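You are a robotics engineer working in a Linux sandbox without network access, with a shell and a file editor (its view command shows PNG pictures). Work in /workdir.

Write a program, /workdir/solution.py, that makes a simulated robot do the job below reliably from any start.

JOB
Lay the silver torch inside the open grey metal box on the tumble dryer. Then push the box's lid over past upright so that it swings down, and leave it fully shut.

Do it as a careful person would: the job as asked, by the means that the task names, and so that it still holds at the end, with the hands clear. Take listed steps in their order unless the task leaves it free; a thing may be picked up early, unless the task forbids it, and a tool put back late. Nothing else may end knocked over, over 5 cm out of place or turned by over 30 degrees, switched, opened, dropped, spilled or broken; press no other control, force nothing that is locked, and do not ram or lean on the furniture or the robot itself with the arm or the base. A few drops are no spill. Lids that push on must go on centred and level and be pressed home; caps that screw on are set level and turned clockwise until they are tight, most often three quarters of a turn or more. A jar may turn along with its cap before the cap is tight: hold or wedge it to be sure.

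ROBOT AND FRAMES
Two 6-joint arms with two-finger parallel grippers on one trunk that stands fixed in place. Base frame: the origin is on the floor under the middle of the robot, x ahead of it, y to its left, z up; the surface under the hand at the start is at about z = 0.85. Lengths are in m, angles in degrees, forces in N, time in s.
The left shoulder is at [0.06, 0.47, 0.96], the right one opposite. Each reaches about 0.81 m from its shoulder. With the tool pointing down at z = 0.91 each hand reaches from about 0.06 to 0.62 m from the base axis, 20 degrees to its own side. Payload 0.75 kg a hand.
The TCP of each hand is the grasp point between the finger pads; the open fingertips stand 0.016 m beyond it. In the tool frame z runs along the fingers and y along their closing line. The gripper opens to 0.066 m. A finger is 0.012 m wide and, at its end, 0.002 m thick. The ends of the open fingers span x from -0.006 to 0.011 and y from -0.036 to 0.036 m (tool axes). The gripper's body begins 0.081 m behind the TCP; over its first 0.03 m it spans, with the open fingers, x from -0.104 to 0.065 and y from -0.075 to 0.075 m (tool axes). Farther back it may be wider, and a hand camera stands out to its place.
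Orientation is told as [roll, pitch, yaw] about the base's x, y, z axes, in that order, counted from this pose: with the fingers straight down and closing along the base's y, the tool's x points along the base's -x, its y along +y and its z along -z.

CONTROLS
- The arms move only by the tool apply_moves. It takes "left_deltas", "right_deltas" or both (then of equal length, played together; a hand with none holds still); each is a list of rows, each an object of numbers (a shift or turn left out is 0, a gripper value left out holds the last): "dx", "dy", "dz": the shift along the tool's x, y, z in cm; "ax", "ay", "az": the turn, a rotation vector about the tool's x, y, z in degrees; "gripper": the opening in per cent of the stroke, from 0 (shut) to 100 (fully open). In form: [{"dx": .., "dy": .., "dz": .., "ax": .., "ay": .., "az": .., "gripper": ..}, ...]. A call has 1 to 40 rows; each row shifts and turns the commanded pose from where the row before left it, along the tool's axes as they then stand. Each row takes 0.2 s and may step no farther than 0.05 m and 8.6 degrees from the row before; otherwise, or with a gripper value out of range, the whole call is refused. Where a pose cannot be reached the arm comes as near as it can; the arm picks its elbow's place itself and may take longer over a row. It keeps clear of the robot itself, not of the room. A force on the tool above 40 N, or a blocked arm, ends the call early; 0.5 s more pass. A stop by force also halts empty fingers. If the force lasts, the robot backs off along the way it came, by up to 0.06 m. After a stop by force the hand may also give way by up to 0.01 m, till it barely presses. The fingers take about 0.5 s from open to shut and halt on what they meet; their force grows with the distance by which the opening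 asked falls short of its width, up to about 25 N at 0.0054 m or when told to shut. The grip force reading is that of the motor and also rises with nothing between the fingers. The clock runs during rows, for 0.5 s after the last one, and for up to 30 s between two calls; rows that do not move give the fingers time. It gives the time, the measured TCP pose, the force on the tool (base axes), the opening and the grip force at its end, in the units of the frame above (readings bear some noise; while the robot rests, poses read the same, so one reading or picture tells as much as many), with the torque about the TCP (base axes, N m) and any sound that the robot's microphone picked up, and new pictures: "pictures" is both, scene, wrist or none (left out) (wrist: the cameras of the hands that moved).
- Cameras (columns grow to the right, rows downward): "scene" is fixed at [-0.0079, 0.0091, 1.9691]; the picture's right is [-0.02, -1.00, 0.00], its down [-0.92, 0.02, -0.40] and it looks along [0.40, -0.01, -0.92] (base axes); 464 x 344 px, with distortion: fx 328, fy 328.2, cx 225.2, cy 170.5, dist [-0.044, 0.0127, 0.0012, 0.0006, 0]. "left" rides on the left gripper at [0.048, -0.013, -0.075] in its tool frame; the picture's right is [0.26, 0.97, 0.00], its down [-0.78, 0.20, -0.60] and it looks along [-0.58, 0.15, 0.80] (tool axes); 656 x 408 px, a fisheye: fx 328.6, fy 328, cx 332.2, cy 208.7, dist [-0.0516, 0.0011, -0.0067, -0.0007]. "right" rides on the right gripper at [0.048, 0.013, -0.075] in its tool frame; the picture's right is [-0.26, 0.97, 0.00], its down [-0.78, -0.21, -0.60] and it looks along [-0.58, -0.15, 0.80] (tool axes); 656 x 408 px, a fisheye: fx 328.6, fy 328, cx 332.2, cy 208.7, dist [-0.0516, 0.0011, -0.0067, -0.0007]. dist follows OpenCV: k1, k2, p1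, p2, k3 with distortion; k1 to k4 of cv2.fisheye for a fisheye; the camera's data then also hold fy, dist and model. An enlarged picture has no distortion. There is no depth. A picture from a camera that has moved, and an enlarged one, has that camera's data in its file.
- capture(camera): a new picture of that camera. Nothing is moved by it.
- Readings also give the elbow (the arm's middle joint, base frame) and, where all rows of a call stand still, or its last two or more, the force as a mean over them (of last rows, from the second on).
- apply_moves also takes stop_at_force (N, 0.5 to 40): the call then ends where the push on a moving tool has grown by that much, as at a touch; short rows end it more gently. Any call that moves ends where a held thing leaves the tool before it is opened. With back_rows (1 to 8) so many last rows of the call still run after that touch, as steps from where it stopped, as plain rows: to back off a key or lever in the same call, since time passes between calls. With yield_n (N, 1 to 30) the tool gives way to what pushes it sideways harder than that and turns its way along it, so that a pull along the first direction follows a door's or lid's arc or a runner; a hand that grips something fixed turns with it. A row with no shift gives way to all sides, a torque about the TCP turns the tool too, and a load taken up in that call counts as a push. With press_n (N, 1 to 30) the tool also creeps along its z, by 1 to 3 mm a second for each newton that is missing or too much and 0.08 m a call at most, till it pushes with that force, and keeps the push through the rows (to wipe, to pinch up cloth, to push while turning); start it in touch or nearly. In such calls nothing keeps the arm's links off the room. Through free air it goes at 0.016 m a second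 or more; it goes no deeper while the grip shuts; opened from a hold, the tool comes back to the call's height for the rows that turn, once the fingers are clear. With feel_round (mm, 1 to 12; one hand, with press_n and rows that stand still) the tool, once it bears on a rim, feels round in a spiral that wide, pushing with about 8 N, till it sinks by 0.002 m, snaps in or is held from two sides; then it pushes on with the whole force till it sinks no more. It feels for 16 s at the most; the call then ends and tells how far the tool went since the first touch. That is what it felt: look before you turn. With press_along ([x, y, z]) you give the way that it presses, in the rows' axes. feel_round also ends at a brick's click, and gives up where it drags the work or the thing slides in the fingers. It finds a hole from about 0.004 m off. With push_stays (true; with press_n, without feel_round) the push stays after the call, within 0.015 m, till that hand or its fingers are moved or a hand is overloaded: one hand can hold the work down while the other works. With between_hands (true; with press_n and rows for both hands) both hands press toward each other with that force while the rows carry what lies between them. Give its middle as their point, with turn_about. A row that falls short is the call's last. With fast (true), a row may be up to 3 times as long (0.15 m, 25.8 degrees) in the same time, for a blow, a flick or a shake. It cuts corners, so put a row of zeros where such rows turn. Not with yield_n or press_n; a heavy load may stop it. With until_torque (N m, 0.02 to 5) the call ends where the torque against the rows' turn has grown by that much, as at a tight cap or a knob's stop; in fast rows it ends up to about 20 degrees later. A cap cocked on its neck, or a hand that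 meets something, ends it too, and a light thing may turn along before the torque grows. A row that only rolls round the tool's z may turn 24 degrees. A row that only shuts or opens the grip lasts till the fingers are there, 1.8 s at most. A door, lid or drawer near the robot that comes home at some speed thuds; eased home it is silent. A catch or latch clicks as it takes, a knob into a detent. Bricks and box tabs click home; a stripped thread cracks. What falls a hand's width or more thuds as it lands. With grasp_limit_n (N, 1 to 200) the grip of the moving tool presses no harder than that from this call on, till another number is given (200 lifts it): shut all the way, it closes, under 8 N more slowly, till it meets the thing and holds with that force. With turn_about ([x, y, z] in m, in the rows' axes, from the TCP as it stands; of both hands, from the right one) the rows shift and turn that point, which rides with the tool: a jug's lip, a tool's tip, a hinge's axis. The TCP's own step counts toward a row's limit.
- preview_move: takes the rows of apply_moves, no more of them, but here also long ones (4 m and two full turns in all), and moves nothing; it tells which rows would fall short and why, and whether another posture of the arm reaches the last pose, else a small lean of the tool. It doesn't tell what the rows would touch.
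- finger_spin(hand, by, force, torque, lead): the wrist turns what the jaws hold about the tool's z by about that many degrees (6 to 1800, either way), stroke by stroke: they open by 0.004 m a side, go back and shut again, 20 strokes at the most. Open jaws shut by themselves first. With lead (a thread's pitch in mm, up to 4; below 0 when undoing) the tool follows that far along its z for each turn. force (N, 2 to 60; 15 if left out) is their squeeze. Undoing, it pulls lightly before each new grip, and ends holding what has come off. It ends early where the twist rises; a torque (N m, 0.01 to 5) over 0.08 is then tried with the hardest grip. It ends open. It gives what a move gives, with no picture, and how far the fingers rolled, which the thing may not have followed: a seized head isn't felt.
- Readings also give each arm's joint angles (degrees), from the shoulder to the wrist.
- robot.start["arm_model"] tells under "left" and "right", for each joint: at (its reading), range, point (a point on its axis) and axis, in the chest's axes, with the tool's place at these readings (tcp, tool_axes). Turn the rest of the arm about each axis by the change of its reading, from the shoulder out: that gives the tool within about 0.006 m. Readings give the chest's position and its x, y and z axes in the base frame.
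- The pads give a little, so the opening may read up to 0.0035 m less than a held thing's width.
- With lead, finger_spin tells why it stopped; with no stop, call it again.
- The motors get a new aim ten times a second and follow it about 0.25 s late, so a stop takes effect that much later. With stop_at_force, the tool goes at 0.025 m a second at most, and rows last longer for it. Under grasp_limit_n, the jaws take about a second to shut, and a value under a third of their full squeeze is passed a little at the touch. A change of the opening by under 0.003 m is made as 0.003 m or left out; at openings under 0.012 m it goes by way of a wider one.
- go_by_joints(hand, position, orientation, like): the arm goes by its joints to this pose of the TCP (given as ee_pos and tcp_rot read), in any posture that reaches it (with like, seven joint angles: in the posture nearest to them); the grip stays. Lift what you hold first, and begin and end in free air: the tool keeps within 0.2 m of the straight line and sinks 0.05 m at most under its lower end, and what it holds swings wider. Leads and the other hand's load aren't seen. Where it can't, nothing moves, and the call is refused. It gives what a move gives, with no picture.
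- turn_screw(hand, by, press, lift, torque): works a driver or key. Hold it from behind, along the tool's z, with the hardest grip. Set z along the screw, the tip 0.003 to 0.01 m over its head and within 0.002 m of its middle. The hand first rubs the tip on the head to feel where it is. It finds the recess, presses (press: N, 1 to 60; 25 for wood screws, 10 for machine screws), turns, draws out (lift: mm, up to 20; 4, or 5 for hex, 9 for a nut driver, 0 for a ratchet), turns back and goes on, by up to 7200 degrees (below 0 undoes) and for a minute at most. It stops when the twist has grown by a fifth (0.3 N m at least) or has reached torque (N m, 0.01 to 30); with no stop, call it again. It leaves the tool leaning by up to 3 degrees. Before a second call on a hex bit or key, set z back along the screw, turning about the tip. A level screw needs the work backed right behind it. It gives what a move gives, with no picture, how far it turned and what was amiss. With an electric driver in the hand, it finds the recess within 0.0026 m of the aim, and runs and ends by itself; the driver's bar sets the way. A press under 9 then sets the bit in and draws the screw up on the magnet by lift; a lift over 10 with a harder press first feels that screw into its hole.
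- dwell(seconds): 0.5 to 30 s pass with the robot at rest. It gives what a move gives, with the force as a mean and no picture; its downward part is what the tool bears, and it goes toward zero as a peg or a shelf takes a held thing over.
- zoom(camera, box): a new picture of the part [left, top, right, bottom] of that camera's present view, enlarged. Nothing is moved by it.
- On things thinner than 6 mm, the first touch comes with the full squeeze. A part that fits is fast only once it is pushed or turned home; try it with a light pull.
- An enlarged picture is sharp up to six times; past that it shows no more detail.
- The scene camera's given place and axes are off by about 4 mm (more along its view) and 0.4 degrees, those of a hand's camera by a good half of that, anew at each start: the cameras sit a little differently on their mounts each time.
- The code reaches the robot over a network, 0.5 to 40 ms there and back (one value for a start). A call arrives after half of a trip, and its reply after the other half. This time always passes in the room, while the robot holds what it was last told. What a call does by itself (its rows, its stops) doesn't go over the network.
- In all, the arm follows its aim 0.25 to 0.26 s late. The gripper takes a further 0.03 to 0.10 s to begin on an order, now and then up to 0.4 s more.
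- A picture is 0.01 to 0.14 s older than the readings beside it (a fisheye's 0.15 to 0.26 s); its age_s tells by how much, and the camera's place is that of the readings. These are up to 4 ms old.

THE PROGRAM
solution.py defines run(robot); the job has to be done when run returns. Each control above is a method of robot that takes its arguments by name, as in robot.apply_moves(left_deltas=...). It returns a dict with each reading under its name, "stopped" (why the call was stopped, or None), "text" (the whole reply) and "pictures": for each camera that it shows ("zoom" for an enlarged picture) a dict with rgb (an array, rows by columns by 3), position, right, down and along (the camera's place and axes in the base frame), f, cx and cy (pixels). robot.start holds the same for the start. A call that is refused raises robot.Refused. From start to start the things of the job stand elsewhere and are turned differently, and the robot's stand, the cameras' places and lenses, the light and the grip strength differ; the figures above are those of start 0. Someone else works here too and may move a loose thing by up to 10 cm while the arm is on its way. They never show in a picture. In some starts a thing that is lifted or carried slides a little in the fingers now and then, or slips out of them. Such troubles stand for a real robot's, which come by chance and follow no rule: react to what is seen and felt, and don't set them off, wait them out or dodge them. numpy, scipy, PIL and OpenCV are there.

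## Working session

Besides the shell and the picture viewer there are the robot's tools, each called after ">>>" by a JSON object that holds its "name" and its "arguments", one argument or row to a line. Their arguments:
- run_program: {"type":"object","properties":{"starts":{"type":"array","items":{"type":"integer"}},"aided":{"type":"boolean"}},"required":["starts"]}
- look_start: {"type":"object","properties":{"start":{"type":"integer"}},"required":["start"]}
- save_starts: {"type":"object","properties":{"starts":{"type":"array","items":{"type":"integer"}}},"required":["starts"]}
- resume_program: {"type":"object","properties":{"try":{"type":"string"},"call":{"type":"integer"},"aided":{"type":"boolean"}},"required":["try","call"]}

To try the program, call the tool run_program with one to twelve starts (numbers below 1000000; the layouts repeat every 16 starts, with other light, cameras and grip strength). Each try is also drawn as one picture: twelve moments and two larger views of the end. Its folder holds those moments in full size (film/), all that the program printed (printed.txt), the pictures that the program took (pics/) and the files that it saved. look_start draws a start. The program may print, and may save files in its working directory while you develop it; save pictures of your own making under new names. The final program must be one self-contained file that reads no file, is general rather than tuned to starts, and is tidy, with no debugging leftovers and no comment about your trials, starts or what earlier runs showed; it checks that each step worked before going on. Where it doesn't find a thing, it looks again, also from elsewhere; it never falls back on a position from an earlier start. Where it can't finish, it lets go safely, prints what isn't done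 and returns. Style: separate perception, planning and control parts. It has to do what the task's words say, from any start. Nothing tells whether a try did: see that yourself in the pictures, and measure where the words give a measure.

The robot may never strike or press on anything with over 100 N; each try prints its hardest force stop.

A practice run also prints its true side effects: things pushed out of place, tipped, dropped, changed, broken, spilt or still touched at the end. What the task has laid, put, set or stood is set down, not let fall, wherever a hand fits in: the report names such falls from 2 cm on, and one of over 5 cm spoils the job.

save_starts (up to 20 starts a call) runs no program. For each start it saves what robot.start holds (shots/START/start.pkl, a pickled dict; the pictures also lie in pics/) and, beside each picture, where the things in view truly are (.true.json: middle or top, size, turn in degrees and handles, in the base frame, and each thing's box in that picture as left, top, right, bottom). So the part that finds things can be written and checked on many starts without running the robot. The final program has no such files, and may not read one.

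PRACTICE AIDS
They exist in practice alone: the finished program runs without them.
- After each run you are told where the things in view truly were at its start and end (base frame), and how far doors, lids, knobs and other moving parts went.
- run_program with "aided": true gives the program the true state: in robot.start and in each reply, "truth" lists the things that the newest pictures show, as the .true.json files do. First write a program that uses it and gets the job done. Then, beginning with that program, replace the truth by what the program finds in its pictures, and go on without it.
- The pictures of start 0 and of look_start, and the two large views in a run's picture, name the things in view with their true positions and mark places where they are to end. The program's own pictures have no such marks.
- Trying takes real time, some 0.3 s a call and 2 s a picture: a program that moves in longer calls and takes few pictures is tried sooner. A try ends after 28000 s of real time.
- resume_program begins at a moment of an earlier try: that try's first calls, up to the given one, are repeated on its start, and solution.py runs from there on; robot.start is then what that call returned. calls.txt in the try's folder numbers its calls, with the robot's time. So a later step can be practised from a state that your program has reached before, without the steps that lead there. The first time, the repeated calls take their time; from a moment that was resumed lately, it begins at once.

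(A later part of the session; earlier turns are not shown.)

```bash
cd /workdir; cat dev/src/2b_find.py dev/src/2c_cameras.py
```

```text
# ---- Fitting shapes to pictures ------------------------------------------------------

def eye_in(frame, view):
    """The camera's place in the frame's coordinates."""
    return frame.inverse()(view.camera.origin[None])[0]


def fit(views, rater, place, start, spread, blurs, prior=0.0):
    """Search, coarse to fine, for the parameters with which `place(view, rows)` makes a thing
    match the views. Returns them and the worst match. `rater(view, near, blur)` gives the
    function that rates placements; `prior` is the cost of straying by one `spread`."""
    start, spread = np.asarray(start, float), np.asarray(spread, float)
    row = start
    for blur in blurs:
        rates = [rater(view, place(view, row), blur) for view in views]

        def matches(rows):
            return [rate(place(view, rows)) for view, rate in zip(views, rates)]

        def score(rows):
            return np.mean(matches(rows), 0) - prior * (((rows - start) / spread) ** 2).sum(-1)

        row, _ = maximise(score, row, spread * max(blur / blurs[0], 0.25), 14, 50 * len(start) + 50)
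    return row, float(min(matches(row)))


def peaks(values, grid, apart, count):
    """The indices of the highest values whose places in the grid lie so far apart."""
    values = values.copy()
    for _ in range(count):
        at = np.unravel_index(values.argmax(), values.shape)
        yield at
        values[norm(grid - grid[at]) < apart] = -np.inf


def colourful(view):
    light = np.log(cv2.GaussianBlur(view.rgb.astype(np.float32), (0, 0), 1.0) + 10)
    tint = light - light.mean(-1, keepdims=True)
    return np.ptp(tint - np.median(tint[view.usable], 0), axis=-1) > 0.55


# ---- Finding the box -----------------------------------------------------------------

def box_rater(lid_only=False):
    def rater(view, near, blur):
        return view.matcher(box_outline(eye_in(near, view), lid_only), near, blur)
    return rater


def box_at(_, rows):
    return standing_box(*rows.T)


def box_guesses(view, count):
    """Try the box's outline all over the top. Returns the best few x, y and heading."""
    centre, cell, pad = WORK_CENTRE + BOX_HEIGHT * UP, 0.005, 60
    plan, grid = view.from_above(centre, WORK_HALF, cell)
    height, width = plan.usable.shape
    maps = np.pad(plan.edges.level(1.6)[0].astype(np.float32), ((0, 0), (pad, pad), (pad, pad)))
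    best, best_heading = np.full((height, width), -np.inf), np.zeros((height, width))
    for heading in range(-180, 180, 5):
        box = standing_box(*centre[:2], heading)
        outline = box_outline(eye_in(box, plan)).only(slice(None, None, 2))
        offsets = plan.project(box(outline.points)) - plan.project(centre)
        corners = np.clip(np.round(offsets).astype(int) + pad, 0, 2 * pad)
        total = np.zeros((height, width), np.float32)
        for (u, v), index, weight, reverse in zip(corners, plan.directions(outline, box),
                                                  outline.weight, outline.reverse):
            window = maps[:, v:v + height, u:u + width]
            opposite = window[(index + DIRECTIONS // 2) % DIRECTIONS]
            total += float(weight) * np.maximum(window[index], float(reverse) * opposite)
        total /= outline.weight.sum()
        best_heading[total > best] = heading
        best = np.maximum(best, total)
    return [np.array([*grid[at][:2], best_heading[at]]) for at in peaks(best, grid, 0.025, count)]


def grey_share(view, box):
    """How much of the box's place in the picture is grey: neither white nor the robot's black."""
    shade = view.edges.light - np.percentile(view.edges.light[view.usable], 90)
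    cover = view.cover(box(box_outline(eye_in(box, view)).points), 1) & view.usable
    return (cover & (shade > -1.35) & (shade < -0.25)).sum() / max(cover.sum(), 1)


def fit_box(view, row):
    """The box near x, y and heading `row`: its match, and its own x, y and heading."""
    row, match = fit([view], box_rater(), box_at, row, (0.01, 0.01, 2), (2.0, 1.2))
    return match, row


def same_place(box, other):
    corners = vec(*np.array([BOX_HALF, -BOX_HALF]).T, 0)
    return norm(box(corners) - other(corners)).max() < 0.009


# ---- Finding the torch ---------------------------------------------------------------

def patch(stations, offsets):
    """Points of the torch frame's level plane: at each station, the offsets across it."""
    return vec(np.reshape(stations, (-1, 1)), offsets, 0).reshape(-1, 3)


def switch_contrast(view, torches):
    """How much darker the switch is than the metal before and behind it."""
    spots = [SWITCH + patch(shift + np.array([-0.005, 0, 0.005]), (-0.003, 0.003))
             for shift in (0, -0.019, 0.019)]
    light = [view.edges.light[view.pixels(torches(spot))].mean(-1) for spot in spots]
    return np.clip(np.minimum(light[1], light[2]) - light[0], 0, 0.4)


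def surface_likeness(plan, torches):
    """High for an evenly lit strip that is full of detail and has plain ground on one side."""
    stations = np.linspace(-0.078, 0.078, 27)
    radii = torch_radius(stations)[:, None]
    body, *sides = (plan.pixels(torches(patch(stations, offsets)))
                    for offsets in (radii * (-0.6, -0.2, 0.2, 0.6),
                                    radii + (0.01, 0.018, 0.026), -radii - (0.01, 0.018, 0.026)))
    detail, light = plan.edges.detail[body], plan.edges.light[body]
    thirds = detail.reshape(*detail.shape[:-1], 3, -1).mean(-1)
    uneven = np.abs(light - np.median(light, -1, keepdims=True)).mean(-1)
    beside = [plan.edges.detail[side].mean(-1) for side in sides]
    return 1.4 * thirds.min(-1) - np.minimum(*beside) - 2.2 * uneven


def groove_contrast(view, near, torches):
    """How much darker the three grooves round the head are than the metal between them."""
    eye = eye_in(near, view)
    facing = np.degrees(np.arctan2(-eye[1], eye[2]))
    arc = rot(0, facing + np.linspace(-60, 60, 13)) @ (TORCH_RADII[-1] * UP)
    stations = GROOVES[:, None, None] + np.array([[0], [-0.003], [0.003]])
    points = (vec(stations, 0, 0) + arc).reshape(-1, 3)
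    light = view.edges.light[view.pixels(torches(points))]
    light = light.reshape(*light.shape[:-1], 3, 3, -1).mean(-1)
    return np.clip(light[..., 1:].min(-1) - light[..., 0], -0.1, 0.1).sum(-1)


def torch_rater(surface=0.0, grooves=0.0):
    """Rates by the edges, the switch if it shows, and with these weights by surface and grooves."""
    def rater(view, near, blur):
        eye = eye_in(near, view)
        edges = view.matcher(torch_outline(eye), near, blur)
        return lambda torches: (edges(torches)
                                + (shows_switch(eye) and 0.75 * switch_contrast(view, torches))
                                + (surface and surface * surface_likeness(view, torches))
                                + (grooves and grooves * groove_contrast(view, near, torches)))
    return rater


def dark_spots(plan, grid, count):
    """Places that may be the switch: small, dark and with lighter grey all round."""
    light = plan.edges.light
    reach = round(0.015 / norm(grid[0, 0] - grid[0, 1]))
    around = []
    for angle in np.radians(np.arange(0, 360, 30)):
        ray = np.zeros((2 * reach + 1,) * 2, np.uint8)
        end = reach + np.round(reach * np.array([np.cos(angle), np.sin(angle)])).astype(int)
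        around.append(cv2.dilate(light, cv2.line(ray, (reach, reach), tuple(end), 1)))
    depth = cv2.GaussianBlur(np.sort(around, 0)[:4].mean(0) - light, (0, 0), 2.0)
    depth *= plan.usable & (cv2.blur(colourful(plan).astype(np.float32), (reach, reach)) < 0.3)
    return [grid[at] for at in peaks(depth, grid, 0.015, count)]


def guesses_by_switch(view, centre, half, count):
    """x, y and heading of what looks like a torch with its switch up, best first."""
    level = TOP_Z + TORCH_AXIS_HEIGHT + SWITCH[2]
    plan, grid = view.from_above((*centre[:2], level), half, 0.0015)
    if not plan.usable.any():
        return []

    def place(_, rows):
        return lying_torch(*rows.T).rolled(USUAL_ROLL)

    headings, starts = np.arange(-180, 180, 4.0), []
    for spot in dark_spots(plan, grid, 60):
        middles = spot - rot(2, headings) @ rot(0, USUAL_ROLL) @ SWITCH
        rows = np.column_stack([middles[:, :2], headings])
        torches = place(plan, rows)
        likeness = surface_likeness(plan, torches) + switch_contrast(plan, torches)
        starts.append((likeness.max(), rows[likeness.argmax() - np.array([0, len(rows) // 2])]))
    starts.sort(key=lambda start: -start[0])
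    found = [fit([plan], torch_rater(surface=1), place, row, (0.002, 0.002, 4), (1.5,))
             for _, both_ways in starts[:count] for row in both_ways]
    return [row for row, _ in sorted(found, key=lambda result: -result[1])]


def guesses_by_grooves(view, centre, half, count):
    """x, y and heading of torches whose head would explain three fine dark lines, best first."""
    level = TOP_Z + TORCH_AXIS_HEIGHT + TORCH_RADII[-1] + 0.003
    plan, grid = view.from_above((*centre[:2], level), half, 0.001)
    rows, columns = np.indices(plan.usable.shape, np.float32)

    def shifted(image, direction, offsets):
        return [cv2.remap(image, columns - float(offset * direction[1]),
                          rows - float(offset * direction[0]), cv2.INTER_LINEAR)
                for offset in offsets]

    headings, depths = np.arange(0, 180, 7.5), []
    for along, across, _ in np.swapaxes(rot(2, headings), -1, -2):
        band = np.mean(shifted(plan.edges.light, across, range(-8, 9, 2)), 0)
        valley = np.min(shifted(band, along, (-3, 3)), 0) - band
        depths.append(np.min(shifted(valley, along, (-6.25, 0, 6.25)), 0) * plan.usable)
    depths = np.array([cv2.GaussianBlur(np.clip(depth, 0, 0.06), (0, 0), 5) for depth in depths])
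    return [np.array([*(grid[peak] - GROOVES[1] * rot(2, heading)[:, 0])[:2], heading])
            for peak in peaks(depths.max(0), grid, 0.04, count)
            for heading in headings[depths[:, peak[0], peak[1]].argmax()] - np.array([0, 180])]


def changed_places(before, after):
    """Up to three places where two pictures from one camera differ, the plainest first."""
    centre = WORK_CENTRE + TORCH_AXIS_HEIGHT * UP
    (old, grid), (new, _) = (view.from_above(centre, WORK_HALF, 0.004) for view in (before, after))
    change = new.edges.light - old.edges.light
    change = np.clip(np.abs(change - np.median(change)) - 0.03, 0, 0.15) * new.usable
    change = cv2.GaussianBlur(change.astype(np.float32), (0, 0), 8)
    return [grid[at] for at in peaks(change, grid, 0.1, 3) if change[at] > 0.008]


def fit_torch(view, row, box):
    """The torch near x, y and heading `row` in a close-up: its match, and its rolled frame."""
    def refine(torch, roll, spread, blurs):
        head = lying_torch(*placing(torch)) @ Frame(vec(GROOVES[1], 0, 0), np.eye(3))
        lift = head.inverse() @ resting_torch(*placing(torch), box)

        def place(_, rows):
            x, y, turn, more_roll = rows.T
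            return (head @ Frame(vec(x, y, 0), rot(2, turn)) @ lift).rolled(roll + more_roll)

        change, match = fit([view], torch_rater(0.5, 1), place, np.zeros(4), spread, blurs, 0.002)
        return match, place(view, change)

    _, rough = refine(lying_torch(*row), 180, (0.003, 0.005, 6, 0.1), (2.5, 1.5))
    rolls = np.arange(-100, 100, 2)
    contrast = switch_contrast(view, resting_torch(*placing(rough), box).rolled(rolls))
    likely_roll = rolls[contrast > 0.9 * contrast.max()].mean() if contrast.max() > 0.15 else 180
    return refine(rough, likely_roll, (0.002, 0.003, 2, 10), (1.5,))


def newness(before, after, torch):
    """From 0 to 1: whether two pictures from one camera differ all along the torch's place."""
    stations = np.linspace(-0.075, 0.075, 18)
    body = torch.rolled(-torch.roll)(
        patch(stations, torch_radius(stations)[:, None] * (-0.6, 0, 0.6)))
    change = after.edges.light - before.edges.light
    differs = np.abs(change[after.pixels(body)] - np.median(change)) > 0.08
    return min(differs.reshape(3, -1).mean(-1).min() / 0.4, 1)


def intrusion(torch, box):
    """From 0 to 1: whether a torch in this place would go through the box's wall or lid."""
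    stations = np.linspace(-0.065, 0.065, 14)
    depth = (torch_radius(stations) - box_distance(torch(vec(stations, 0, 0)), box)).max()
    return np.clip(depth / 0.005 - 1, 0, 1)


# ---- Finding what is in the way ------------------------------------------------------

def find_clutter(view, torch):
    """Upright cylinders (x, y, radius, height) that cover the coloured things near the torch."""
    cell = 0.003
    plan, grid = view.from_above(WORK_CENTRE + CLUTTER_HEIGHTS[1] * UP, WORK_HALF, cell)
    lit = plan.rgb.max(-1) > 0.45 * np.percentile(plan.rgb.max(-1), 75)
    blobs = (colourful(plan) & plan.usable).astype(np.uint8)
    contours, _ = cv2.findContours(blobs, cv2.RETR_EXTERNAL, cv2.CHAIN_APPROX_NONE)
    cv2.drawContours(blobs, contours, -1, 1, -1)
    eye, found = view.camera.origin, []
    for _ in range(60):
        inward = cv2.distanceTransform(blobs | ~plan.usable, cv2.DIST_L2, 5) * blobs * cell
        at = np.unravel_index(inward.argmax(), inward.shape)
        radius = inward[at]
        if radius < 0.004:
            break
        disc = norm(grid - grid[at]) < 1.1 * radius + 0.006
        blobs[disc] = 0
        height, near = (CLUTTER_HEIGHTS[1], 0.2) if radius > 0.035 else (CLUTTER_HEIGHTS[0], 0.08)
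        place = eye + (grid[at] - eye) * (eye[2] - TOP_Z - height) / (eye[2] - grid[at][2])
        if lit[disc].mean() > 0.5 and norm(place[:2] - torch.origin[:2]) < radius + near:
            found.append((*place[:2], radius, height))
    return found


# ---- Placing the hand against the things ---------------------------------------------

def bias_of(rows):
    """Rows of shift and turn as a Frame: how a hand truly lies from where it is read."""
    return Frame(rows[..., :3], rot(2, rows[..., 5]) @ rot(1, rows[..., 4]) @ rot(0, rows[..., 3]))


def truly(tool, bias):
    return Frame(tool.origin + bias.origin, bias.axes @ tool.axes)


def as_read(tool, bias):
    return Frame(tool.origin - bias.origin, bias.axes.T @ tool.axes)


def apparent(thing, view, bias):
    """Where a thing seems to be in a hand's picture when the hand has this bias."""
    return view.tool @ truly(view.tool, bias).inverse() @ thing


def bias_by_box(views, box):
    """The bias with which a hand's views show the box where it is; None if they do not."""
    row, match = fit(views, box_rater(), lambda view, rows: apparent(box, view, bias_of(rows)),
                     np.zeros(6), BIAS_SPREAD, (14, 7, 3.5, 2), prior=0.003)
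    note("bias", match, row * (1000, 1000, 1000, 1, 1, 1))
    return bias_of(row) if match > HAND_BOX_MATCH else None


def fit_torch_by_hand(views, place, start, spread):
    """The parameters with which `place` puts the torch into a hand's views, or None."""
    blurs = (16, 8, 4, 2.5)
    fits = [fit(views, torch_rater(grooves=0.5), place, start, spread, blurs[first:], prior=0.003)
            for first in range(3)]
    row, match = max(fits, key=lambda result: result[1])
    switch_in_sight = all(shows_switch(eye_in(place(view, row), view), 45) for view in views)
    note("by hand", len(row), match, switch_in_sight, row * ([1000] * 3 + [1] * (len(row) - 3)))
    return row if match > HAND_TORCH_MATCH + 0.22 * switch_in_sight else None


def bias_by_torch(views, torch, shift):
    """The bias, close to `shift`, with which a hand's views show the torch where it is."""
    row = fit_torch_by_hand(
        views, lambda view, rows: apparent(torch.rolled(rows[..., 6]), view, bias_of(rows)),
        (*shift, 0, 0, 0, 0), (*BIAS_SPREAD, 10))
    return None if row is None else bias_of(row)


def grip_in_view(view, grip):
    """The held torch in the tool frame, corrected by the hand's camera where that can tell."""
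    eye = eye_in(view.tool @ grip, view)
    looks_into_head = norm(eye[1:]) - SWITCH[2] < 0.25 * (eye[0] - SWITCH[0])
    row = None if looks_into_head else fit_torch_by_hand(
        [view], lambda _, rows: view.tool @ grip @ bias_of(rows),
        np.zeros(6), (0.012, 0.002, 0.005, 12, 7, 2))
    return grip if row is None else grip @ bias_of(row)


# ---- Taking the pictures -------------------------------------------------------------

class Cameras:
    """Takes pictures and finds things in them; each find is checked in a close-up."""

    def __init__(self, robot):
        self.robot = robot
        self.first_scene = View(robot.start["pictures"]["scene"], "scene")

    def scene(self):
        return View(self.robot.capture(camera="scene")["pictures"]["scene"], "scene")

    def close_up(self, view, centre, radius):
        whole = view.whole or view
        reach = radius * whole.camera.axes[:, :2] @ (4 / 3, 1)
        size = np.array(whole.usable.shape[::-1])
        low = np.clip(whole.project(centre - reach), 0, size - 24)
        high = np.clip(whole.project(centre + reach), low + 24, size)
        reply = self.robot.zoom(camera=whole.name, box=[int(value) for value in (*low, *high)])
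        return View(reply["pictures"]["zoom"], whole.name, whole)

    def box_close_up(self, view, box):
        return self.close_up(view, box(np.array([[0, -0.04, 0.06]]))[0], 0.19)

    def find_box(self, view, seen_before):
        """The match and frame of what looks most like the open box."""
        def plausible(row):
            nearby = seen_before and norm(row[:2] - seen_before.origin[:2]) < 0.13
            return nearby or grey_share(view, standing_box(*row)) > GREY_SHARE

        guesses = list(filter(plausible, box_guesses(view, 10)))[:3]
        if seen_before:
            guesses.append(placing(seen_before))
        if not guesses:
            return 0.0, None
        _, row = max((fit_box(view, guess) for guess in guesses), key=lambda result: result[0])
        match, row = fit_box(self.box_close_up(view, standing_box(*row)), row)
        box = standing_box(*row)
        note("box", match, row)
        confirmed = seen_before and same_place(box, seen_before)
        return match + (0.06 if confirmed else 0), box

    def likely_places(self, view):
        """Where the torch may be: where the scene has changed, or something looks like it."""
        if view.name == "scene":
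            yield from changed_places(self.first_scene, view)
        for row in guesses_by_switch(view, WORK_CENTRE, WORK_HALF, 10)[:6]:
            yield lying_torch(*row).origin
        if view.whole or view.name != "scene":
            for row in guesses_by_grooves(view, WORK_CENTRE, WORK_HALF, 2):
                yield lying_torch(*row).origin

    def torch_in(self, near, place, box):
        """The match and frame of what looks most like the torch in a close-up of this place."""
        guesses = guesses_by_grooves(near, place, (0.15, 0.15), 2)
        guesses += guesses_by_switch(near, place, (0.15, 0.15), 4)[:3]
        found = []
        for match, torch in (fit_torch(near, row, box) for row in guesses):
            new = newness(self.first_scene, near.whole, torch) if near.name == "scene" else 0
            found.append((match + 0.3 * (new - intrusion(torch, box)), torch))
        return max(found, key=lambda result: result[0])

    def torch_near(self, view, place, box):
        """As torch_in, with a second close-up where the first one cuts the torch off."""
        for _ in range(2):
            near = self.close_up(view, place, 0.125)
            match, torch = self.torch_in(near, place, box)
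            place, corners = torch.origin, torch(patch((-0.09, 0.09), (-0.02, 0.02)))
            if match < TORCH_MATCH - 0.1 or near.sees(corners).all():
                break
            note("cut off", match, placing(torch))
        note("torch", match, placing(torch), torch.roll, torch.origin[2])
        return match, torch

    def find_torch(self, view, box):
        """The best match and its frame. Places are tried until one leaves no doubt."""
        best_match, best, tried = TORCH_MATCH, None, []
        for place in self.likely_places(view):
            if any(norm(place - other) < 0.05 for other in tried):
                continue
            match, torch = self.torch_near(view, place, box)
            tried.append(place)
            if match > best_match:
                best_match, best = match, torch
            if best_match > SURE_TORCH_MATCH:
                break
        return best_match, best

    def torch_shows_in(self, box):
        return self.torch_near(self.scene(), box.origin, box)[0] > SURE_TORCH_MATCH

    def lid_is_open(self, box):
        _, match = fit([self.box_close_up(self.scene(), box)], box_rater(lid_only=True), box_at,
                       placing(box), (0.004, 0.004, 0.5), (1.5,))
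        note("open lid", match)
        return match > OPEN_LID_MATCH
```

```bash
cd /workdir; cat dev/src/3_planning.py dev/src/4_arm.py
```

```text
# ======================================================================================
# Planning: where the hands go
# ======================================================================================

SHOULDER = {"left": np.array([0.06, 0.47, 0.96]), "right": np.array([0.06, -0.47, 0.96])}
UPPER_ARM, FOREARM, HAND_LENGTH = 0.306, 0.300, 0.200
REACH = 0.585                   # shoulder to wrist, with the elbow still a little bent
WRIST_BEND = (22.0, 120.0)
WRIST_ROLL = 150.0
GRIP_RISE = 0.005               # the TCP's height over the torch's axis
GRIP_LIMITS = ((0.001, -25, -45), (0.02, 48, 45))       # of gap, pitch and lean
FINGER_GAP = (0.018, 0.029)     # least and most from the torch's axis to an open finger
RELEASE_WIDTH = 0.046

# Plans are rated by the clearance that they leave, less the arm's strain.
AMPLE = 0.025                   # clearance beyond this earns nothing
LEAST_GRASP_RATING = -0.06
LEAST_LAYING_RATING = -0.03


@dataclass(frozen=True)
class Scene:
    box: Frame
    torch: Frame
    clutter: list

    @property
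    def torch_inside(self):
        return room_in_box(self.torch, self.box) > -0.006


# ---- Reach and room ------------------------------------------------------------------

def hand_outline(width):
    """Points on the hand's outside in the tool frame: (fingers, body, hand camera)."""
    fingers = [(x, side * (width / 2 + 0.002 + 0.028 * f), 0.016 - 0.071 * f)
               for side in (-1, 1) for f in np.linspace(0, 1, 6)
               for x in (-0.006 - 0.021 * f, 0.011 + 0.019 * f)]
    rail = [(x, y, -0.076) for x in (-0.022, 0.022) for y in np.linspace(-0.075, 0.075, 9)]
    housing = [(x, y, z) for x, z in ((-0.1, -0.097), (-0.112, -0.12), (-0.065, -0.11))
               for y in (-0.022, 0.022)]
    wrist = [(x, y, z) for x in (-0.035, 0.035) for y in (-0.035, 0.035) for z in (-0.14, -0.2)]
    camera = [(x, y, z) for x, z in ((0.052, -0.074), (0.066, -0.085), (0.042, -0.08))
              for y in (-0.023, 0.0, 0.023)]
    return np.array(fingers), np.array(rail + housing + wrist), np.array(camera)


def wrist_offset(side, tool):
    return tool.origin - HAND_LENGTH * tool.axes[..., 2] - SHOULDER[side]


def outward_heading(side, point):
    away = point - SHOULDER[side]
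    return np.degrees(np.arctan2(away[1], away[0]))


def strain(side, tool):
    """0 for a pose that the arm takes with ease, else how far it is off, roughly in metres."""
    wrist = wrist_offset(side, tool)
    span = norm(wrist)
    out, elbow_axis = unit(wrist), unit(np.cross(UP, wrist))
    cosine = (span ** 2 + FOREARM ** 2 - UPPER_ARM ** 2) / (2 * span * FOREARM)
    droop = np.arccos(np.clip(cosine, -1, 1))[..., None]
    forearm = out * np.cos(droop) + np.cross(elbow_axis, out) * np.sin(droop)
    pointing = tool.axes[..., 2]
    bend_axis = unit(np.cross(forearm, pointing))
    bend = np.degrees(np.arccos(np.clip((forearm * pointing).sum(-1), -1, 1)))
    roll = np.degrees(np.arccos(np.clip((bend_axis * tool.axes[..., 1]).sum(-1), -1, 1)))
    twist = np.degrees(np.arccos(np.clip((bend_axis * elbow_axis).sum(-1), -1, 1)))
    excess = (np.maximum(WRIST_BEND[0] - bend, 0) + np.maximum(bend - WRIST_BEND[1], 0)
              + np.maximum(roll - WRIST_ROLL, 0) + np.maximum(twist - 90, 0))
    return np.maximum(span - REACH, 0) + 0.001 * excess


def leaned_into_reach(side, tool):
    """The same TCP, with the wrist leaned towards the shoulder as far as reach demands."""
    for _ in range(60):
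        wrist = wrist_offset(side, tool)
        if norm(wrist) <= REACH:
            break
        lean = unit(np.cross(tool.axes[:, 2], wrist)) * np.radians(0.5)
        tool = Frame(tool.origin, cv2.Rodrigues(lean)[0] @ tool.axes)
    return tool


def clearance(tool, part, scene):
    """The least distance from a part of the hand to the box and the clutter. It is below 0
    where the part reaches into a thing, or past a wall that the TCP is not behind."""
    points, in_box = tool(part), scene.box.inverse() @ tool
    local = in_box(part)
    outside, tcp_outside = (block_distance(np.abs(place[..., :2]) - BOX_HALF)
                            for place in (local, in_box.origin[..., None, :]))
    past_wall = np.minimum(-outside * np.sign(tcp_outside), BOX_HEIGHT - local[..., 2])
    least = np.where(past_wall > 0, -past_wall, box_distance(points, scene.box))
    for x, y, radius, height in scene.clutter:
        beyond = vec(norm(points[..., :2] - (x, y)) - radius, points[..., 2] - TOP_Z - height)
        least = np.minimum(least, block_distance(beyond))
    return least.min(-1)


def torch_clearance(points, torch):
    local = torch.inverse()(points)
    radial = norm(local[..., 1:]) - torch_radius(local[..., 0])
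    axial = np.maximum(np.abs(local[..., 0]) - TORCH_STATIONS[-1], 0)
    return np.where(axial > 0, np.hypot(np.maximum(radial, 0), axial), radial).min(-1)


def room_in_box(torch, box):
    """How far the torch's sides are inside the box's walls; below 0 where they are not."""
    ends = (box.inverse() @ torch)(vec(TORCH_STATIONS[[0, -1]], 0, 0))
    along = unit(ends[..., 1, :2] - ends[..., 0, :2])[..., None, ::-1]
    extent = np.abs(ends[..., :2]) + np.abs(along) * TORCH_RADII[[0, -1], None]
    return (BOX_HALF - BOX_WALL - extent).min((-1, -2))


def lowest_point(torch):
    centres = torch(vec(TORCH_STATIONS, 0, 0))[..., 2]
    level = norm(torch.axes[..., :2, 0])[..., None]
    return (centres - TORCH_RADII * level).min(-1)


# ---- Picking the torch up and laying it down, with the left hand ---------------------

def grip_on(torch, facing, rows):
    """The torch in the tool frame, for fingers that point to the head (facing 0) or to the tail
    (facing 180). Rows: their gap to the flare of the head, their pitch, and their lean round
    the torch. The torch balances near the flare; held farther back, it sinks head first."""
    gap, pitch, lean = np.clip(rows, *GRIP_LIMITS).T
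    slant, rise = np.tan(np.radians(pitch)), GRIP_RISE + 0.00012 * np.abs(lean)
    finger_edge, forward = (0.013, -1) if facing else (0.009, 1)
    on_axis = TORCH_STATIONS[1] - gap - finger_edge * np.hypot(1, slant) - 0.004 * np.abs(slant)
    tool = Frame(vec(on_axis - forward * rise * slant, 0, rise), tool_axes(facing, pitch, 0))
    return tool.inverse().rolled(torch.roll - lean)


def laying_pose(grip, box, x, y, yaw, roll, tip):
    """The tool pose that rests the held torch on the box's floor at x, y of the box frame.
    `tip` is how far the torch then is from its natural slope."""
    axis = TOOL_DOWN @ grip.axes[..., :, 0:1]
    forward = np.sign(axis[..., 0, 0])
    rise = np.degrees(np.arcsin(axis[..., 2, 0])) * forward
    axes = tool_axes(yaw, forward * TORCH_SLOPE - rise + tip, roll)
    torch = Frame(box(vec(x, y, 0)[..., None, :])[..., 0, :], axes @ grip.axes)
    torch = torch.shifted(vec(0, 0, box.origin[2] + BOX_FLOOR - lowest_point(torch)))
    return torch @ grip.inverse()


def rate_laying(grip, scene, rows):
    x, y, yaw, roll, tip = rows.T
    tool = laying_pose(grip, scene.box, x, y, yaw, roll, tip)
    outline = np.vstack(hand_outline(RELEASE_WIDTH))
    hand = clearance(tool, outline, scene)
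    room = room_in_box(tool @ grip, scene.box)
    scrape = np.maximum(TOP_Z + BOX_FLOOR - tool(outline)[..., 2].min(-1), 0)
    margin = np.minimum(np.minimum(hand, room), AMPLE) + 0.05 * (hand + room)
    return margin - 5 * strain("left", tool) - 2 * scrape - 2e-5 * roll ** 2 - 4e-4 * tip ** 2


def rate_grasp(grip, scene):
    tool = scene.torch @ grip.inverse()
    fingers, body, camera = hand_outline(2 * FINGER_GAP[0])
    bulk = np.vstack([body, camera])
    at_fingers = clearance(tool, fingers, scene)
    at_bulk = np.min([clearance(tool, bulk, scene), tool(bulk)[..., 2].min(-1) - TOP_Z - BOX_FLOOR,
                      torch_clearance(tool(camera), scene.torch) + 0.008], 0)
    margin = np.minimum(np.minimum(at_fingers - np.ptp(FINGER_GAP), at_bulk), AMPLE)
    overlap = np.maximum(-np.minimum(at_fingers, at_bulk), 0)
    above = tool.shifted(0.06 * UP - 0.04 * tool.axes[..., 2])
    return margin - 4 * overlap - 5 * strain("left", tool) - strain("left", above)


def laying_guess(box):
    """Start and spread of the search for x, y, yaw, roll and tip."""
    outward = outward_heading("left", box.origin)
    lengthwise = outward + wrap(2 * (box.heading - outward)) / 2
    return [0, 0, (lengthwise + outward) / 2, 0, 0], [0.015, 0.015, 20, 4, 1]


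def plan_grasp(scene):
    """The grip that leaves the most room both at the pick and in the box, and its rating."""
    mean, spread = laying_guess(scene.box)
    options = []
    for facing, liking in ((0, 0.001), (180, 0.0)):
        def rate(rows):
            grip = grip_on(scene.torch, facing, rows[:, :3])
            pick, lay = rate_grasp(grip, scene), rate_laying(grip, scene, rows[:, 3:])
            awkward = (rows[:, :3] - (0, 15, 0)) ** 2 @ (60, 4e-6, 3e-5)
            return np.minimum(pick, lay) + 0.2 * (pick + lay) + liking - awkward

        row, rating = maximise(rate, [0.003, 20, 0] + mean, [0.005, 15, 12] + spread, 30, 300)
        options.append((rating, grip_on(scene.torch, facing, row[:3])))
    _, grip = max(options, key=lambda option: option[0])
    return grip, min(rate_grasp(grip, scene), plan_laying(grip, scene)[1])


def plan_laying(grip, scene):
    """The tool pose that lays the held torch in the box, and its rating."""
    row, rating = maximise(lambda rows: rate_laying(grip, scene, rows),
                           *laying_guess(scene.box), 30, 300)
    return laying_pose(grip, scene.box, *row), rating


def plan_opening(scene, grasp):
    """The sideways shift and the opening that put each finger in the middle of its room."""
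    gaps = []
    for side, finger in zip((-1, 1), np.split(hand_outline(2 * FINGER_GAP[0])[0], 2)):
        midway = (TORCH_RADII[0] + FINGER_GAP[0] + clearance(grasp, finger, scene)) / 2
        over_ground = grasp(finger)[:, 2].min() - lowest_point(scene.torch)
        to_ground = FINGER_GAP[0] + 0.003 + over_ground / max(-side * grasp.axes[2, 1], 0.001)
        gaps.append(np.clip(min(midway, to_ground), *FINGER_GAP))
    return (gaps[1] - gaps[0]) / 2 * grasp.axes[:, 1], float(sum(gaps))


def way_out(scene):
    """The level shift that draws the torch from under the rim of something taller."""
    stations = np.linspace(*TORCH_STATIONS[[0, -1]], 12)
    points, shift = scene.torch(vec(stations, 0, 0)), np.zeros(3)
    for x, y, radius, height in scene.clutter:
        away = (points - (x, y, 0)) * (1, 1, 0)
        overlap = radius + torch_radius(stations) + 0.005 - norm(away)
        if height > 2 * TORCH_AXIS_HEIGHT:
            shift += np.clip(overlap.max(), 0, 0.035) * unit(away[overlap.argmax()])
    return shift


def standoff(tool, distance):
    """A pose on the way to `tool`: above it, and back along the fingers."""
    return tool.shifted(distance * (0.6 * UP - 0.45 * tool.axes[:, 2]))


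# ---- Poses by the box ----------------------------------------------------------------

def beside_box(box, place, axes):
    return Frame(box(np.array([place]))[0], axes)


def box_viewpoints(box, laying):
    """Poses, turned as for laying the torch, from which the hand's camera sees into the box."""
    yaw, pitch, _ = tool_angles(laying.axes)
    return [beside_box(box, place, tool_axes(yaw, pitch, 0))
            for place in ((-0.13, 0.06, 0.16), (-0.08, 0.02, 0.11))]


def outlooks():
    """Poses of the left hand from which its camera overlooks the top."""
    return [Frame(vec(x, y, TOP_Z + 0.26), tool_axes(yaw, 0, 0))
            for x, y, yaw in ((0.3, 0.33, -10), (0.3, 0.12, -30), (0.42, 0.3, -70))]


def lid_stroke(box, height):
    """Poses of the right hand: waiting, behind the open lid, and with it well past upright."""
    axes = tool_axes(box.heading + 65, 45, 0)
    return (beside_box(box, (-0.2, -0.3, 0.25), tool_axes(box.heading + 45, 15, 0)),
            beside_box(box, (-0.06, -0.21, height), axes),
            beside_box(box, (-0.06, -0.03, height), axes))


def lid_pressing_pose(box):
    """The left hand with its fingertips on the shut lid, near the lock."""
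    place = (-0.02, 0.06, HINGE[2] + LID_DEPTH + 0.016)
    return beside_box(box, place, tool_axes(outward_heading("left", box.origin), 15, 0))


# ======================================================================================
# Control: moving the arms and doing the job step by step
# ======================================================================================

ROW_KEYS = ("dx", "dy", "dz", "ax", "ay", "az")
STILL = {"dx": 0.0}
CARRY_HEIGHT = 0.14             # even a hanging torch then clears the box's wall
LID_PUSH_HEIGHTS = (0.195, 0.18, 0.165)
HELD_WIDTH = (0.022, 0.046)     # openings at which the torch can be between the fingers
BARREL_WIDTH = 0.032            # a wider grip holds more than the torch's barrel
HELD_FORCE = 8.0
PRESS_FORCE = 26.0
BORNE_LAG = 0.012               # a hand this far above its aim rests on something
GENTLE_FALL = 0.03              # a torch that fell farther has not been laid
ATTEMPTS = 6


class Setback(Exception):
    """A step did not work, but may after a fresh look."""


class Failure(Exception):
    """The job cannot be finished."""


# ---- One arm -------------------------------------------------------------------------

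def elbow_rows(side, start, goal):
    """Rows needed to turn a nearly straight elbow slowly, as its friction reads as force."""
    spans = np.array([norm(wrist_offset(side, tool)) for tool in (start, goal)])
    bends = 2 * np.degrees(np.arccos(np.minimum(spans / (UPPER_ARM + FOREARM), 1)))
    return abs(bends[1] - bends[0]) / np.interp(bends.min(), (25, 40, 60), (1, 2.5, 10))


def rows_between(start, goal, at_least):
    """Rows of apply_moves, each short enough, that lead from one pose to another."""
    change = start.inverse() @ goal
    turn = rotation_vector(change.axes)
    count = int(np.ceil(max(norm(change.origin) / 0.045, norm(turn) / 8, at_least, 1)))
    back = cv2.Rodrigues(np.radians(-turn / count))[0]
    shift, rows = 100 * change.origin / count, []
    for _ in range(count):
        values = map(float, [*shift, *turn / count])
        rows.append(dict(zip(ROW_KEYS, values)))
        shift = back @ shift
    return rows


def after_row(pose, row):
    """The pose that a row of apply_moves leads to."""
    values = np.array([row.get(key, 0.0) for key in ROW_KEYS])
    return pose @ Frame(values[:3] / 100, cv2.Rodrigues(np.radians(values[3:]))[0])


class Arm:
    """Turns poses into rows of apply_moves and keeps track of the arm's aim."""

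    def __init__(self, robot, side):
        self.robot, self.side = robot, side
        self.reply = robot.start
        self.aim = self.home = self.pose
        self.holding = False
        self.fall = 0.0     # how far the torch has fallen from this hand since it was last lifted
        self.clicks = 0

    @property
    def pose(self):
        roll, pitch, yaw = self.reply[f"{self.side}_tcp_rot"]
        axes = rot(2, yaw) @ rot(1, pitch) @ rot(0, roll) @ TOOL_DOWN
        return Frame(np.array(self.reply[f"{self.side}_ee_pos"]), axes)

    @property
    def width(self):
        return self.reply[f"{self.side}_grip_width"]

    @property
    def grips_torch(self):
        squeezing = self.reply[f"{self.side}_finger_force"] > HELD_FORCE
        return squeezing and HELD_WIDTH[0] < self.width < HELD_WIDTH[1]

    @property
    def lag(self):
        return self.height_over(self.aim)

    def height_over(self, tool):
        return self.pose.origin[2] - tool.origin[2]

    def path(self, start, goal, step):
        """Poses from start to goal; the yaw goes the way that the wrist's roll allows."""
        ends = []
        for tool in (start, goal):
            angles, outward = tool_angles(tool.axes), outward_heading(self.side, tool.origin)
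            angles[0] = outward + wrap(angles[0] - outward)
            ends.append(angles)
        count = int(np.ceil(max(norm(goal.origin - start.origin) / step,
                                np.abs(ends[1] - ends[0]).sum() / 6, 1)))
        poses = [Frame(start.origin + f * (goal.origin - start.origin),
                       tool_axes(*(ends[0] + f * (ends[1] - ends[0]))))
                 for f in np.arange(1, count + 1) / count]
        return [leaned_into_reach(self.side, pose) for pose in poses]

    def move(self, goal, step):
        """Go to the goal. False if the robot stopped or fell short on the way."""
        rows, poses = [], [self.aim] + self.path(self.aim, goal, step)
        for start, end in zip(poses, poses[1:]):
            rows += rows_between(start, end, elbow_rows(self.side, start, end))
        return self.play(rows + [STILL])

    def travel(self, *goals, step=0.025):
        """Move through free air. The joints' friction can read as a push there: go on slower."""
        for goal in goals:
            if not any(self.move(goal, step / slower) for slower in (1, 2, 3, 4, 4)):
                raise Setback(f"the {self.side} arm was held up")

    def play(self, rows):
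        """Send the rows. False if they were cut short; a Setback if the torch is lost."""
        for first in range(0, len(rows), 40):
            before, batch = self.pose, rows[first:first + 40]
            self.reply = self.robot.apply_moves(**{f"{self.side}_deltas": batch})
            lines = self.reply["text"].splitlines()
            self.clicks += any(line.startswith("heard") and "click" in line for line in lines)
            halted = bool(self.reply["stopped"]) or "out of reach" in self.reply["text"]
            self.aim = self.pose if halted else reduce(after_row, batch, self.aim)
            if self.holding and not self.grips_torch:
                self.holding = False
                height = max(before.origin[2], self.pose.origin[2]) - TOP_Z - TORCH_AXIS_HEIGHT
                self.fall = max(self.fall, height)
                raise Setback("the torch is not between the fingers")
            if halted:
                return False
        return True

    def press_down(self, depth):
        """Go down in small steps until something clicks or pushes back firmly."""
        self.clicks = 0
        for _ in range(round(depth / 0.004)):
            moved = self.move(self.aim.shifted(-0.004 * UP), 0.005)
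            note("press", 1000 * self.lag, np.array(self.reply[f"{self.side}_force"]))
            if not moved or self.clicks or self.reply[f"{self.side}_force"][2] > PRESS_FORCE:
                return

    def set_opening(self, width):
        """A stop halts the fingers, so the order is given again after one."""
        self.holding = False
        for _ in range(3):
            if self.play([{"gripper": 100 * width / STROKE}, STILL, STILL]):
                return
            self.travel(self.aim.shifted(0.002 * UP))

    def grip(self):
        self.set_opening(0)
        self.play([STILL])
        if not self.grips_torch or self.width > BARREL_WIDTH:
            raise Setback("the fingers did not close on the torch alone")
        self.holding = True

    def view(self):
        picture = self.robot.capture(camera=self.side)["pictures"][self.side]
        return HandView(picture, self.pose, self.width, self.side)

    def rise(self):
        """Straight up, until the hand and what it holds pass over everything but the lid."""
        gap = TOP_Z + TORCH_AXIS_HEIGHT + CARRY_HEIGHT - self.aim.origin[2]
        if gap > 0.005:
            self.travel(self.aim.shifted(gap * UP), step=0.015)

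    def park(self):
        if norm(self.aim.origin - self.home.origin) > 0.01:
            self.rise()
            self.travel(self.home)
```

```bash
cd /workdir; cat dev/src/5_job.py; cat dev/resumehook.py dev/drophook.py dev/devlog.py dev/brief.sh; ls runs | tail -30
```

```text
# ---- The job -------------------------------------------------------------------------

class Job:
    """The steps of the job. Each is checked, and tried again after a fresh look if need be."""

    def __init__(self, robot):
        self.cameras = Cameras(robot)
        self.left, self.right = Arm(robot, "left"), Arm(robot, "right")
        self.pick_pose = None
        self.undone = {"torch": "the torch is not laid in the box", "lid": "the lid is not shut"}

    def do(self):
        box = self.put_torch_in_box()
        if self.left.fall < GENTLE_FALL:
            del self.undone["torch"]
        else:
            self.undone["torch"] = "the torch fell into the box and could not be laid afresh"
        self.left.park()
        self.shut_lid(box)
        del self.undone["lid"]

    def withdraw(self):
        self.free_left_hand()
        self.right.park()

    # Looking

    def views_from_scene(self):
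        """The scene picture, then enlarged parts of it."""
        whole = self.cameras.scene()
        yield whole
        for corner in ((-1, 1), (-1, -1), (1, 1), (1, -1)):
            centre = WORK_CENTRE + vec(*(WORK_HALF * corner / 2.5), 0)
            yield self.cameras.close_up(whole, centre, 0.24)

    def views_from_hand(self):
        """Pictures of both cameras with the left hand at several places over the top."""
        self.left.rise()
        for pose in outlooks():
            self.left.travel(pose)
            yield self.cameras.scene()
            yield self.left.view()

    def search(self, name, find, known, least, good):
        """Look until a match is good. The hand looks only where none was above `least`."""
        best_match, best = least, None
        for views in (self.views_from_scene(), self.views_from_hand()):
            for view in views:
                match, found = find(view, known)
                if match > best_match:
                    best_match, best = match, found
                if best_match > good:
                    break
            if best:
                return best
        raise Failure(f"no {name} is to be seen")

    def find_box(self, seen_before=None):
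        return self.search("open box", self.cameras.find_box, seen_before, BOX_MATCH, BOX_MATCH)

    def survey(self):
        box = self.find_box()
        torch = self.search("torch", self.cameras.find_torch, box, TORCH_MATCH, SURE_TORCH_MATCH)
        return Scene(box, torch, find_clutter(self.cameras.scene(), torch))

    # The torch

    def put_torch_in_box(self):
        """Returns the box once the torch is seen in it. One that fell in is laid afresh."""
        scene = self.survey()
        for _ in range(ATTEMPTS):
            if scene.torch_inside and self.left.fall < GENTLE_FALL:
                break
            grip, rating = plan_grasp(scene)
            note("plan", rating, tool_angles((scene.torch @ grip.inverse()).axes), len(scene.clutter))
            if rating < LEAST_GRASP_RATING:
                break
            try:
                self.move_torch(scene, grip)
            except Setback as setback:
                print(f"Looking again, as {setback}.")
            self.free_left_hand()
            scene = self.survey()
        if not scene.torch_inside:
            raise Failure("the hand could not get the torch into the box")
        return scene.box

    def move_torch(self, scene, grip):
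        arm = self.left
        bias = self.measure_bias(scene.box, plan_laying(grip, scene)[0])
        self.pick(scene, scene.torch @ grip.inverse(), bias)
        grip = grip_in_view(arm.view(), grip)
        arm.travel(arm.aim.shifted(way_out(scene) + 0.015 * UP), step=0.01)
        arm.rise()
        arm.fall = 0.0
        self.lay(scene, grip, bias)

    def measure_bias(self, box, laying):
        """Compare the box in the hand's camera with the box in the scene camera."""
        arm, views = self.left, []
        for pose in box_viewpoints(box, laying):
            arm.travel(pose)
            views.append(arm.view())
        arm.travel(arm.aim.shifted(0.06 * UP))
        bias = bias_by_box(views, box)
        if not bias:
            raise Setback("the hand's camera does not show the box where it was")
        return bias

    def approach(self, scene, grasp, box_bias):
        """Close in on the torch by the hand's camera. Returns the grasp as the arm reads it."""
        arm, views = self.left, []
        bias = Frame(box_bias.origin, np.eye(3))
        arm.travel(standoff(as_read(grasp, bias), 0.17))
        if not same_place(self.find_box(scene.box), scene.box):
            raise Setback("the box has been moved")
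        for distance in (0.09, 0.045):
            arm.travel(standoff(as_read(grasp, bias), distance))
            views.append(arm.view())
            bias = bias_by_torch(views, scene.torch, box_bias.origin)
            if not bias:
                raise Setback("the hand's camera does not show the torch where it was")
        return as_read(grasp, bias)

    def pick(self, scene, grasp, box_bias):
        arm = self.left
        aside, opening = plan_opening(scene, grasp)
        self.pick_pose = goal = self.approach(scene, grasp.shifted(aside), box_bias)
        arm.set_opening(opening)
        arm.travel(goal.shifted(max(-arm.lag, 0) * UP), step=0.012)
        for _ in range(2):
            too_high = arm.height_over(goal)
            if too_high > 0.003:
                arm.travel(arm.aim.shifted(-min(too_high, 0.008) * UP))
        note("grasp", 1000 * (arm.pose.origin - goal.origin), 1000 * arm.lag, arm.width)
        if arm.height_over(goal) > 0.008:
            raise Setback("the fingers did not get down beside the torch")
        if arm.lag > 0.003:
            arm.travel(arm.aim.shifted(arm.lag * UP))
        arm.grip()
        note("gripped", 1000 * (arm.pose.origin - goal.origin), arm.width, arm.reply["left_finger_force"])

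    def lay(self, scene, grip, bias):
        """Carry the torch over the box, check the box and the grip again, and set it down."""
        arm = self.left
        for _ in range(4):
            laying, rating = plan_laying(grip, scene)
            if rating < LEAST_LAYING_RATING:
                break
            arm.travel(as_read(laying, bias).shifted(CARRY_HEIGHT * UP))
            box = self.find_box(scene.box)
            if not same_place(box, scene.box):
                scene = replace(scene, box=box)
                continue
            grip = grip_in_view(arm.view(), grip)
            laying, rating = plan_laying(grip, scene)
            note("lay", rating, tool_angles(laying.axes))
            if rating >= LEAST_LAYING_RATING and self.lower(as_read(laying, bias)):
                arm.set_opening(RELEASE_WIDTH)
                return
            arm.rise()
        raise Setback("the torch could not be lowered into the box")

    def lower(self, goal):
        """Lower the torch until something bears it. False if that is too high above the goal."""
        arm = self.left
        for height in (CARRY_HEIGHT, 0.06, 0.04, *np.arange(0.024, -0.04, -0.007)):
            arm.travel(goal.shifted(height * UP), step=0.025 if height == CARRY_HEIGHT else 0.01)
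            if arm.lag > BORNE_LAG:
                break
        note("down", 1000 * height, 1000 * arm.lag, arm.width)
        return arm.height_over(goal) < 0.02

    def free_left_hand(self):
        """Put back what the hand still holds, and take the hand out of the way."""
        arm = self.left
        if arm.holding:
            with suppress(Setback):
                arm.rise()
                self.lower(self.pick_pose)
        if arm.width < RELEASE_WIDTH - 0.003:
            arm.set_opening(RELEASE_WIDTH)
        arm.park()
        arm.set_opening(STROKE)

    # The lid

    def shut_lid(self, box):
        """Push until the lid is seen to be down; press it home if its catch has not clicked."""
        for height in LID_PUSH_HEIGHTS:
            try:
                box = self.push_lid(box, height)
            except Setback as setback:
                print(f"Looking again, as {setback}.")
            self.right.park()
            if self.cameras.lid_is_open(box):
                continue
            if self.right.clicks:
                return
            if not self.cameras.torch_shows_in(box):
                self.press_lid(box)
                return
        raise Failure("the lid did not swing down")

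    def push_lid(self, box, height):
        """Tip the lid over from behind with shut fingers. Returns the box as last seen."""
        arm = self.right
        arm.set_opening(0)
        arm.travel(lid_stroke(box, height)[0])
        if self.cameras.lid_is_open(box):
            box = self.find_box(box)
        waiting, behind, over = lid_stroke(box, height)
        arm.clicks = 0
        arm.travel(waiting, behind)
        arm.travel(over, step=0.012)
        arm.travel(over.shifted(0.05 * UP), waiting.shifted(0.02 * UP))
        return box

    def press_lid(self, box):
        """Press a lid that came down without a click onto its catch."""
        arm, touch = self.left, lid_pressing_pose(box)
        arm.set_opening(0)
        arm.travel(touch.shifted(0.08 * UP), touch.shifted(0.02 * UP))
        arm.press_down(0.08)
        home = arm.clicks or arm.height_over(touch) < 0.015
        arm.travel(touch.shifted(0.06 * UP), step=0.012)
        arm.park()
        if not home:
            raise Failure("something holds the lid up")


def run(robot):
    job = Job(robot)
    try:
        job.do()
    except (Setback, Failure, robot.Refused) as problem:
        print(f"Stopped, as {problem}.")
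        with suppress(Setback, robot.Refused):
            job.withdraw()
    if job.undone:
        print("Not done: " + "; ".join(job.undone.values()) + ".")
    else:
        print("The torch is in the box and the lid is shut.")

_job_init = Job.__init__
def _resumed(self, robot):
    robot.start = {**robot.dwell(seconds=0.5), "pictures": robot.capture(camera="scene")["pictures"]}
    _job_init(self, robot)
    self.left.fall = 0.1
Job.__init__ = _resumed

_play = Arm.play
_drop = {}
def _dropping_play(self, rows):
    if 'rng' not in _drop:
        _drop['rng'] = np.random.default_rng(int(self.robot.start['pictures']['scene']['rgb'].astype(int).sum()))
        _drop['left'] = 1
    if self.holding and _drop['left'] and len(rows) > 10:
        _drop['left'] -= 1
        n = min(len(rows), 40)
        k = int(_drop['rng'].integers(int(0.3 * n), n - 3))
        note('FORCED DROP at row', k, 'of', len(rows))
        rows = rows[:k] + [dict(rows[k], gripper=70)] + rows[k + 1:k + 4] + [{'gripper': 0}]
    return _play(self, rows)
Arm.play = _dropping_play

import pickle as _pk
_state = {}
def _fmt(a):
    if isinstance(a, float): return '%.3g' % a
    if isinstance(a, np.ndarray): return '[' + ' '.join('%.3f' % x if abs(x) < 1 and np.abs(a[:2]).max() < 1 else '%.1f' % x for x in a) + ']'
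    return str(a)
def note(*a):
    s = _state['spy']; print('%3d' % (len(s.log) - 1), *map(_fmt, a))
class _Spy:
    def __init__(s, r):
        s._r = r; s.start = r.start; s.Refused = r.Refused; s.log = [('start', {}, r.start, {})]; s.notes = {}; s.seen = {}
        s.watch(r.start)
    def watch(s, rep):
        for x in rep.get('truth', []):
            key = x.get('centre') or x.get('top')
            if (x['name'] == 'torch' or x['name'] == 'cash box' and 'top' in x) and key:
                now = np.array([*key, x.get('yaw', 0), x.get('tilt', 0)], float)
                old = s.seen.get(x['name'])
                if old is None or np.abs((now - old) * (1000, 1000, 1000, 1, 1)).max() > 2:
                    print('      TRUE', len(s.log) - 1, x['name'], now.tolist()); s.seen[x['name']] = now
    def __getattr__(s, n):
        f = getattr(s._r, n)
        def g(**k):
            import sys
            fr = sys._getframe(1); chain = []
            while fr and len(chain) < 5: chain.append(fr.f_code.co_name); fr = fr.f_back
            rep = f(**k); s.log.append((n, k, rep, {'tag': '<'.join(chain)}))
            extra = [l for l in rep['text'].split('\n') if not l.startswith(('stops so far', 'stopped in', 'time', 'left_', 'right_', 'chest', 'right joints', 'left joints'))]
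            if n == 'apply_moves' and (extra or rep['stopped']): print('   !', len(s.log) - 1, rep.get('time'), rep['stopped'], extra, chain[1:])
            s.watch(rep)
            return rep
        return g
_run = run
_print = print
_out = open("out.txt", "w")
def print(*a): _print(*a, file=_out, flush=True)
def run(robot):
    spy = _state['spy'] = _Spy(robot)
    try: _run(spy)
    finally: _pk.dump(spy.log, open('log.pkl', 'wb'))
#!/bin/bash
# brief.sh RUN : the log without routine lines; only the last truth line of each group
cut -c1-${2:-130} /workdir/runs/$1/out.txt | grep -v -E " box 0\.[34]| bias 0\.[34]| torch 0\.[0-5]" | awk '/TRUE.*torch/{if(!n++)print; else last=$0; next} {if(last)print last; last=""; n=0; print}'
017_start401
017_start404
017_start406
017_start408
017_start409
017_start411
017_start413
017_start414
017_start415
017_start427
018_start1000
018_start1001
018_start1002
018_start1003
018_start1004
018_start1005
018_start1006
018_start1007
018_start1008
018_start1009
019_start1008
020_start1005
021_start1007
021_start1008
021_start516
021_start518
021_start519
021_start520
021_start523
021_start526
```

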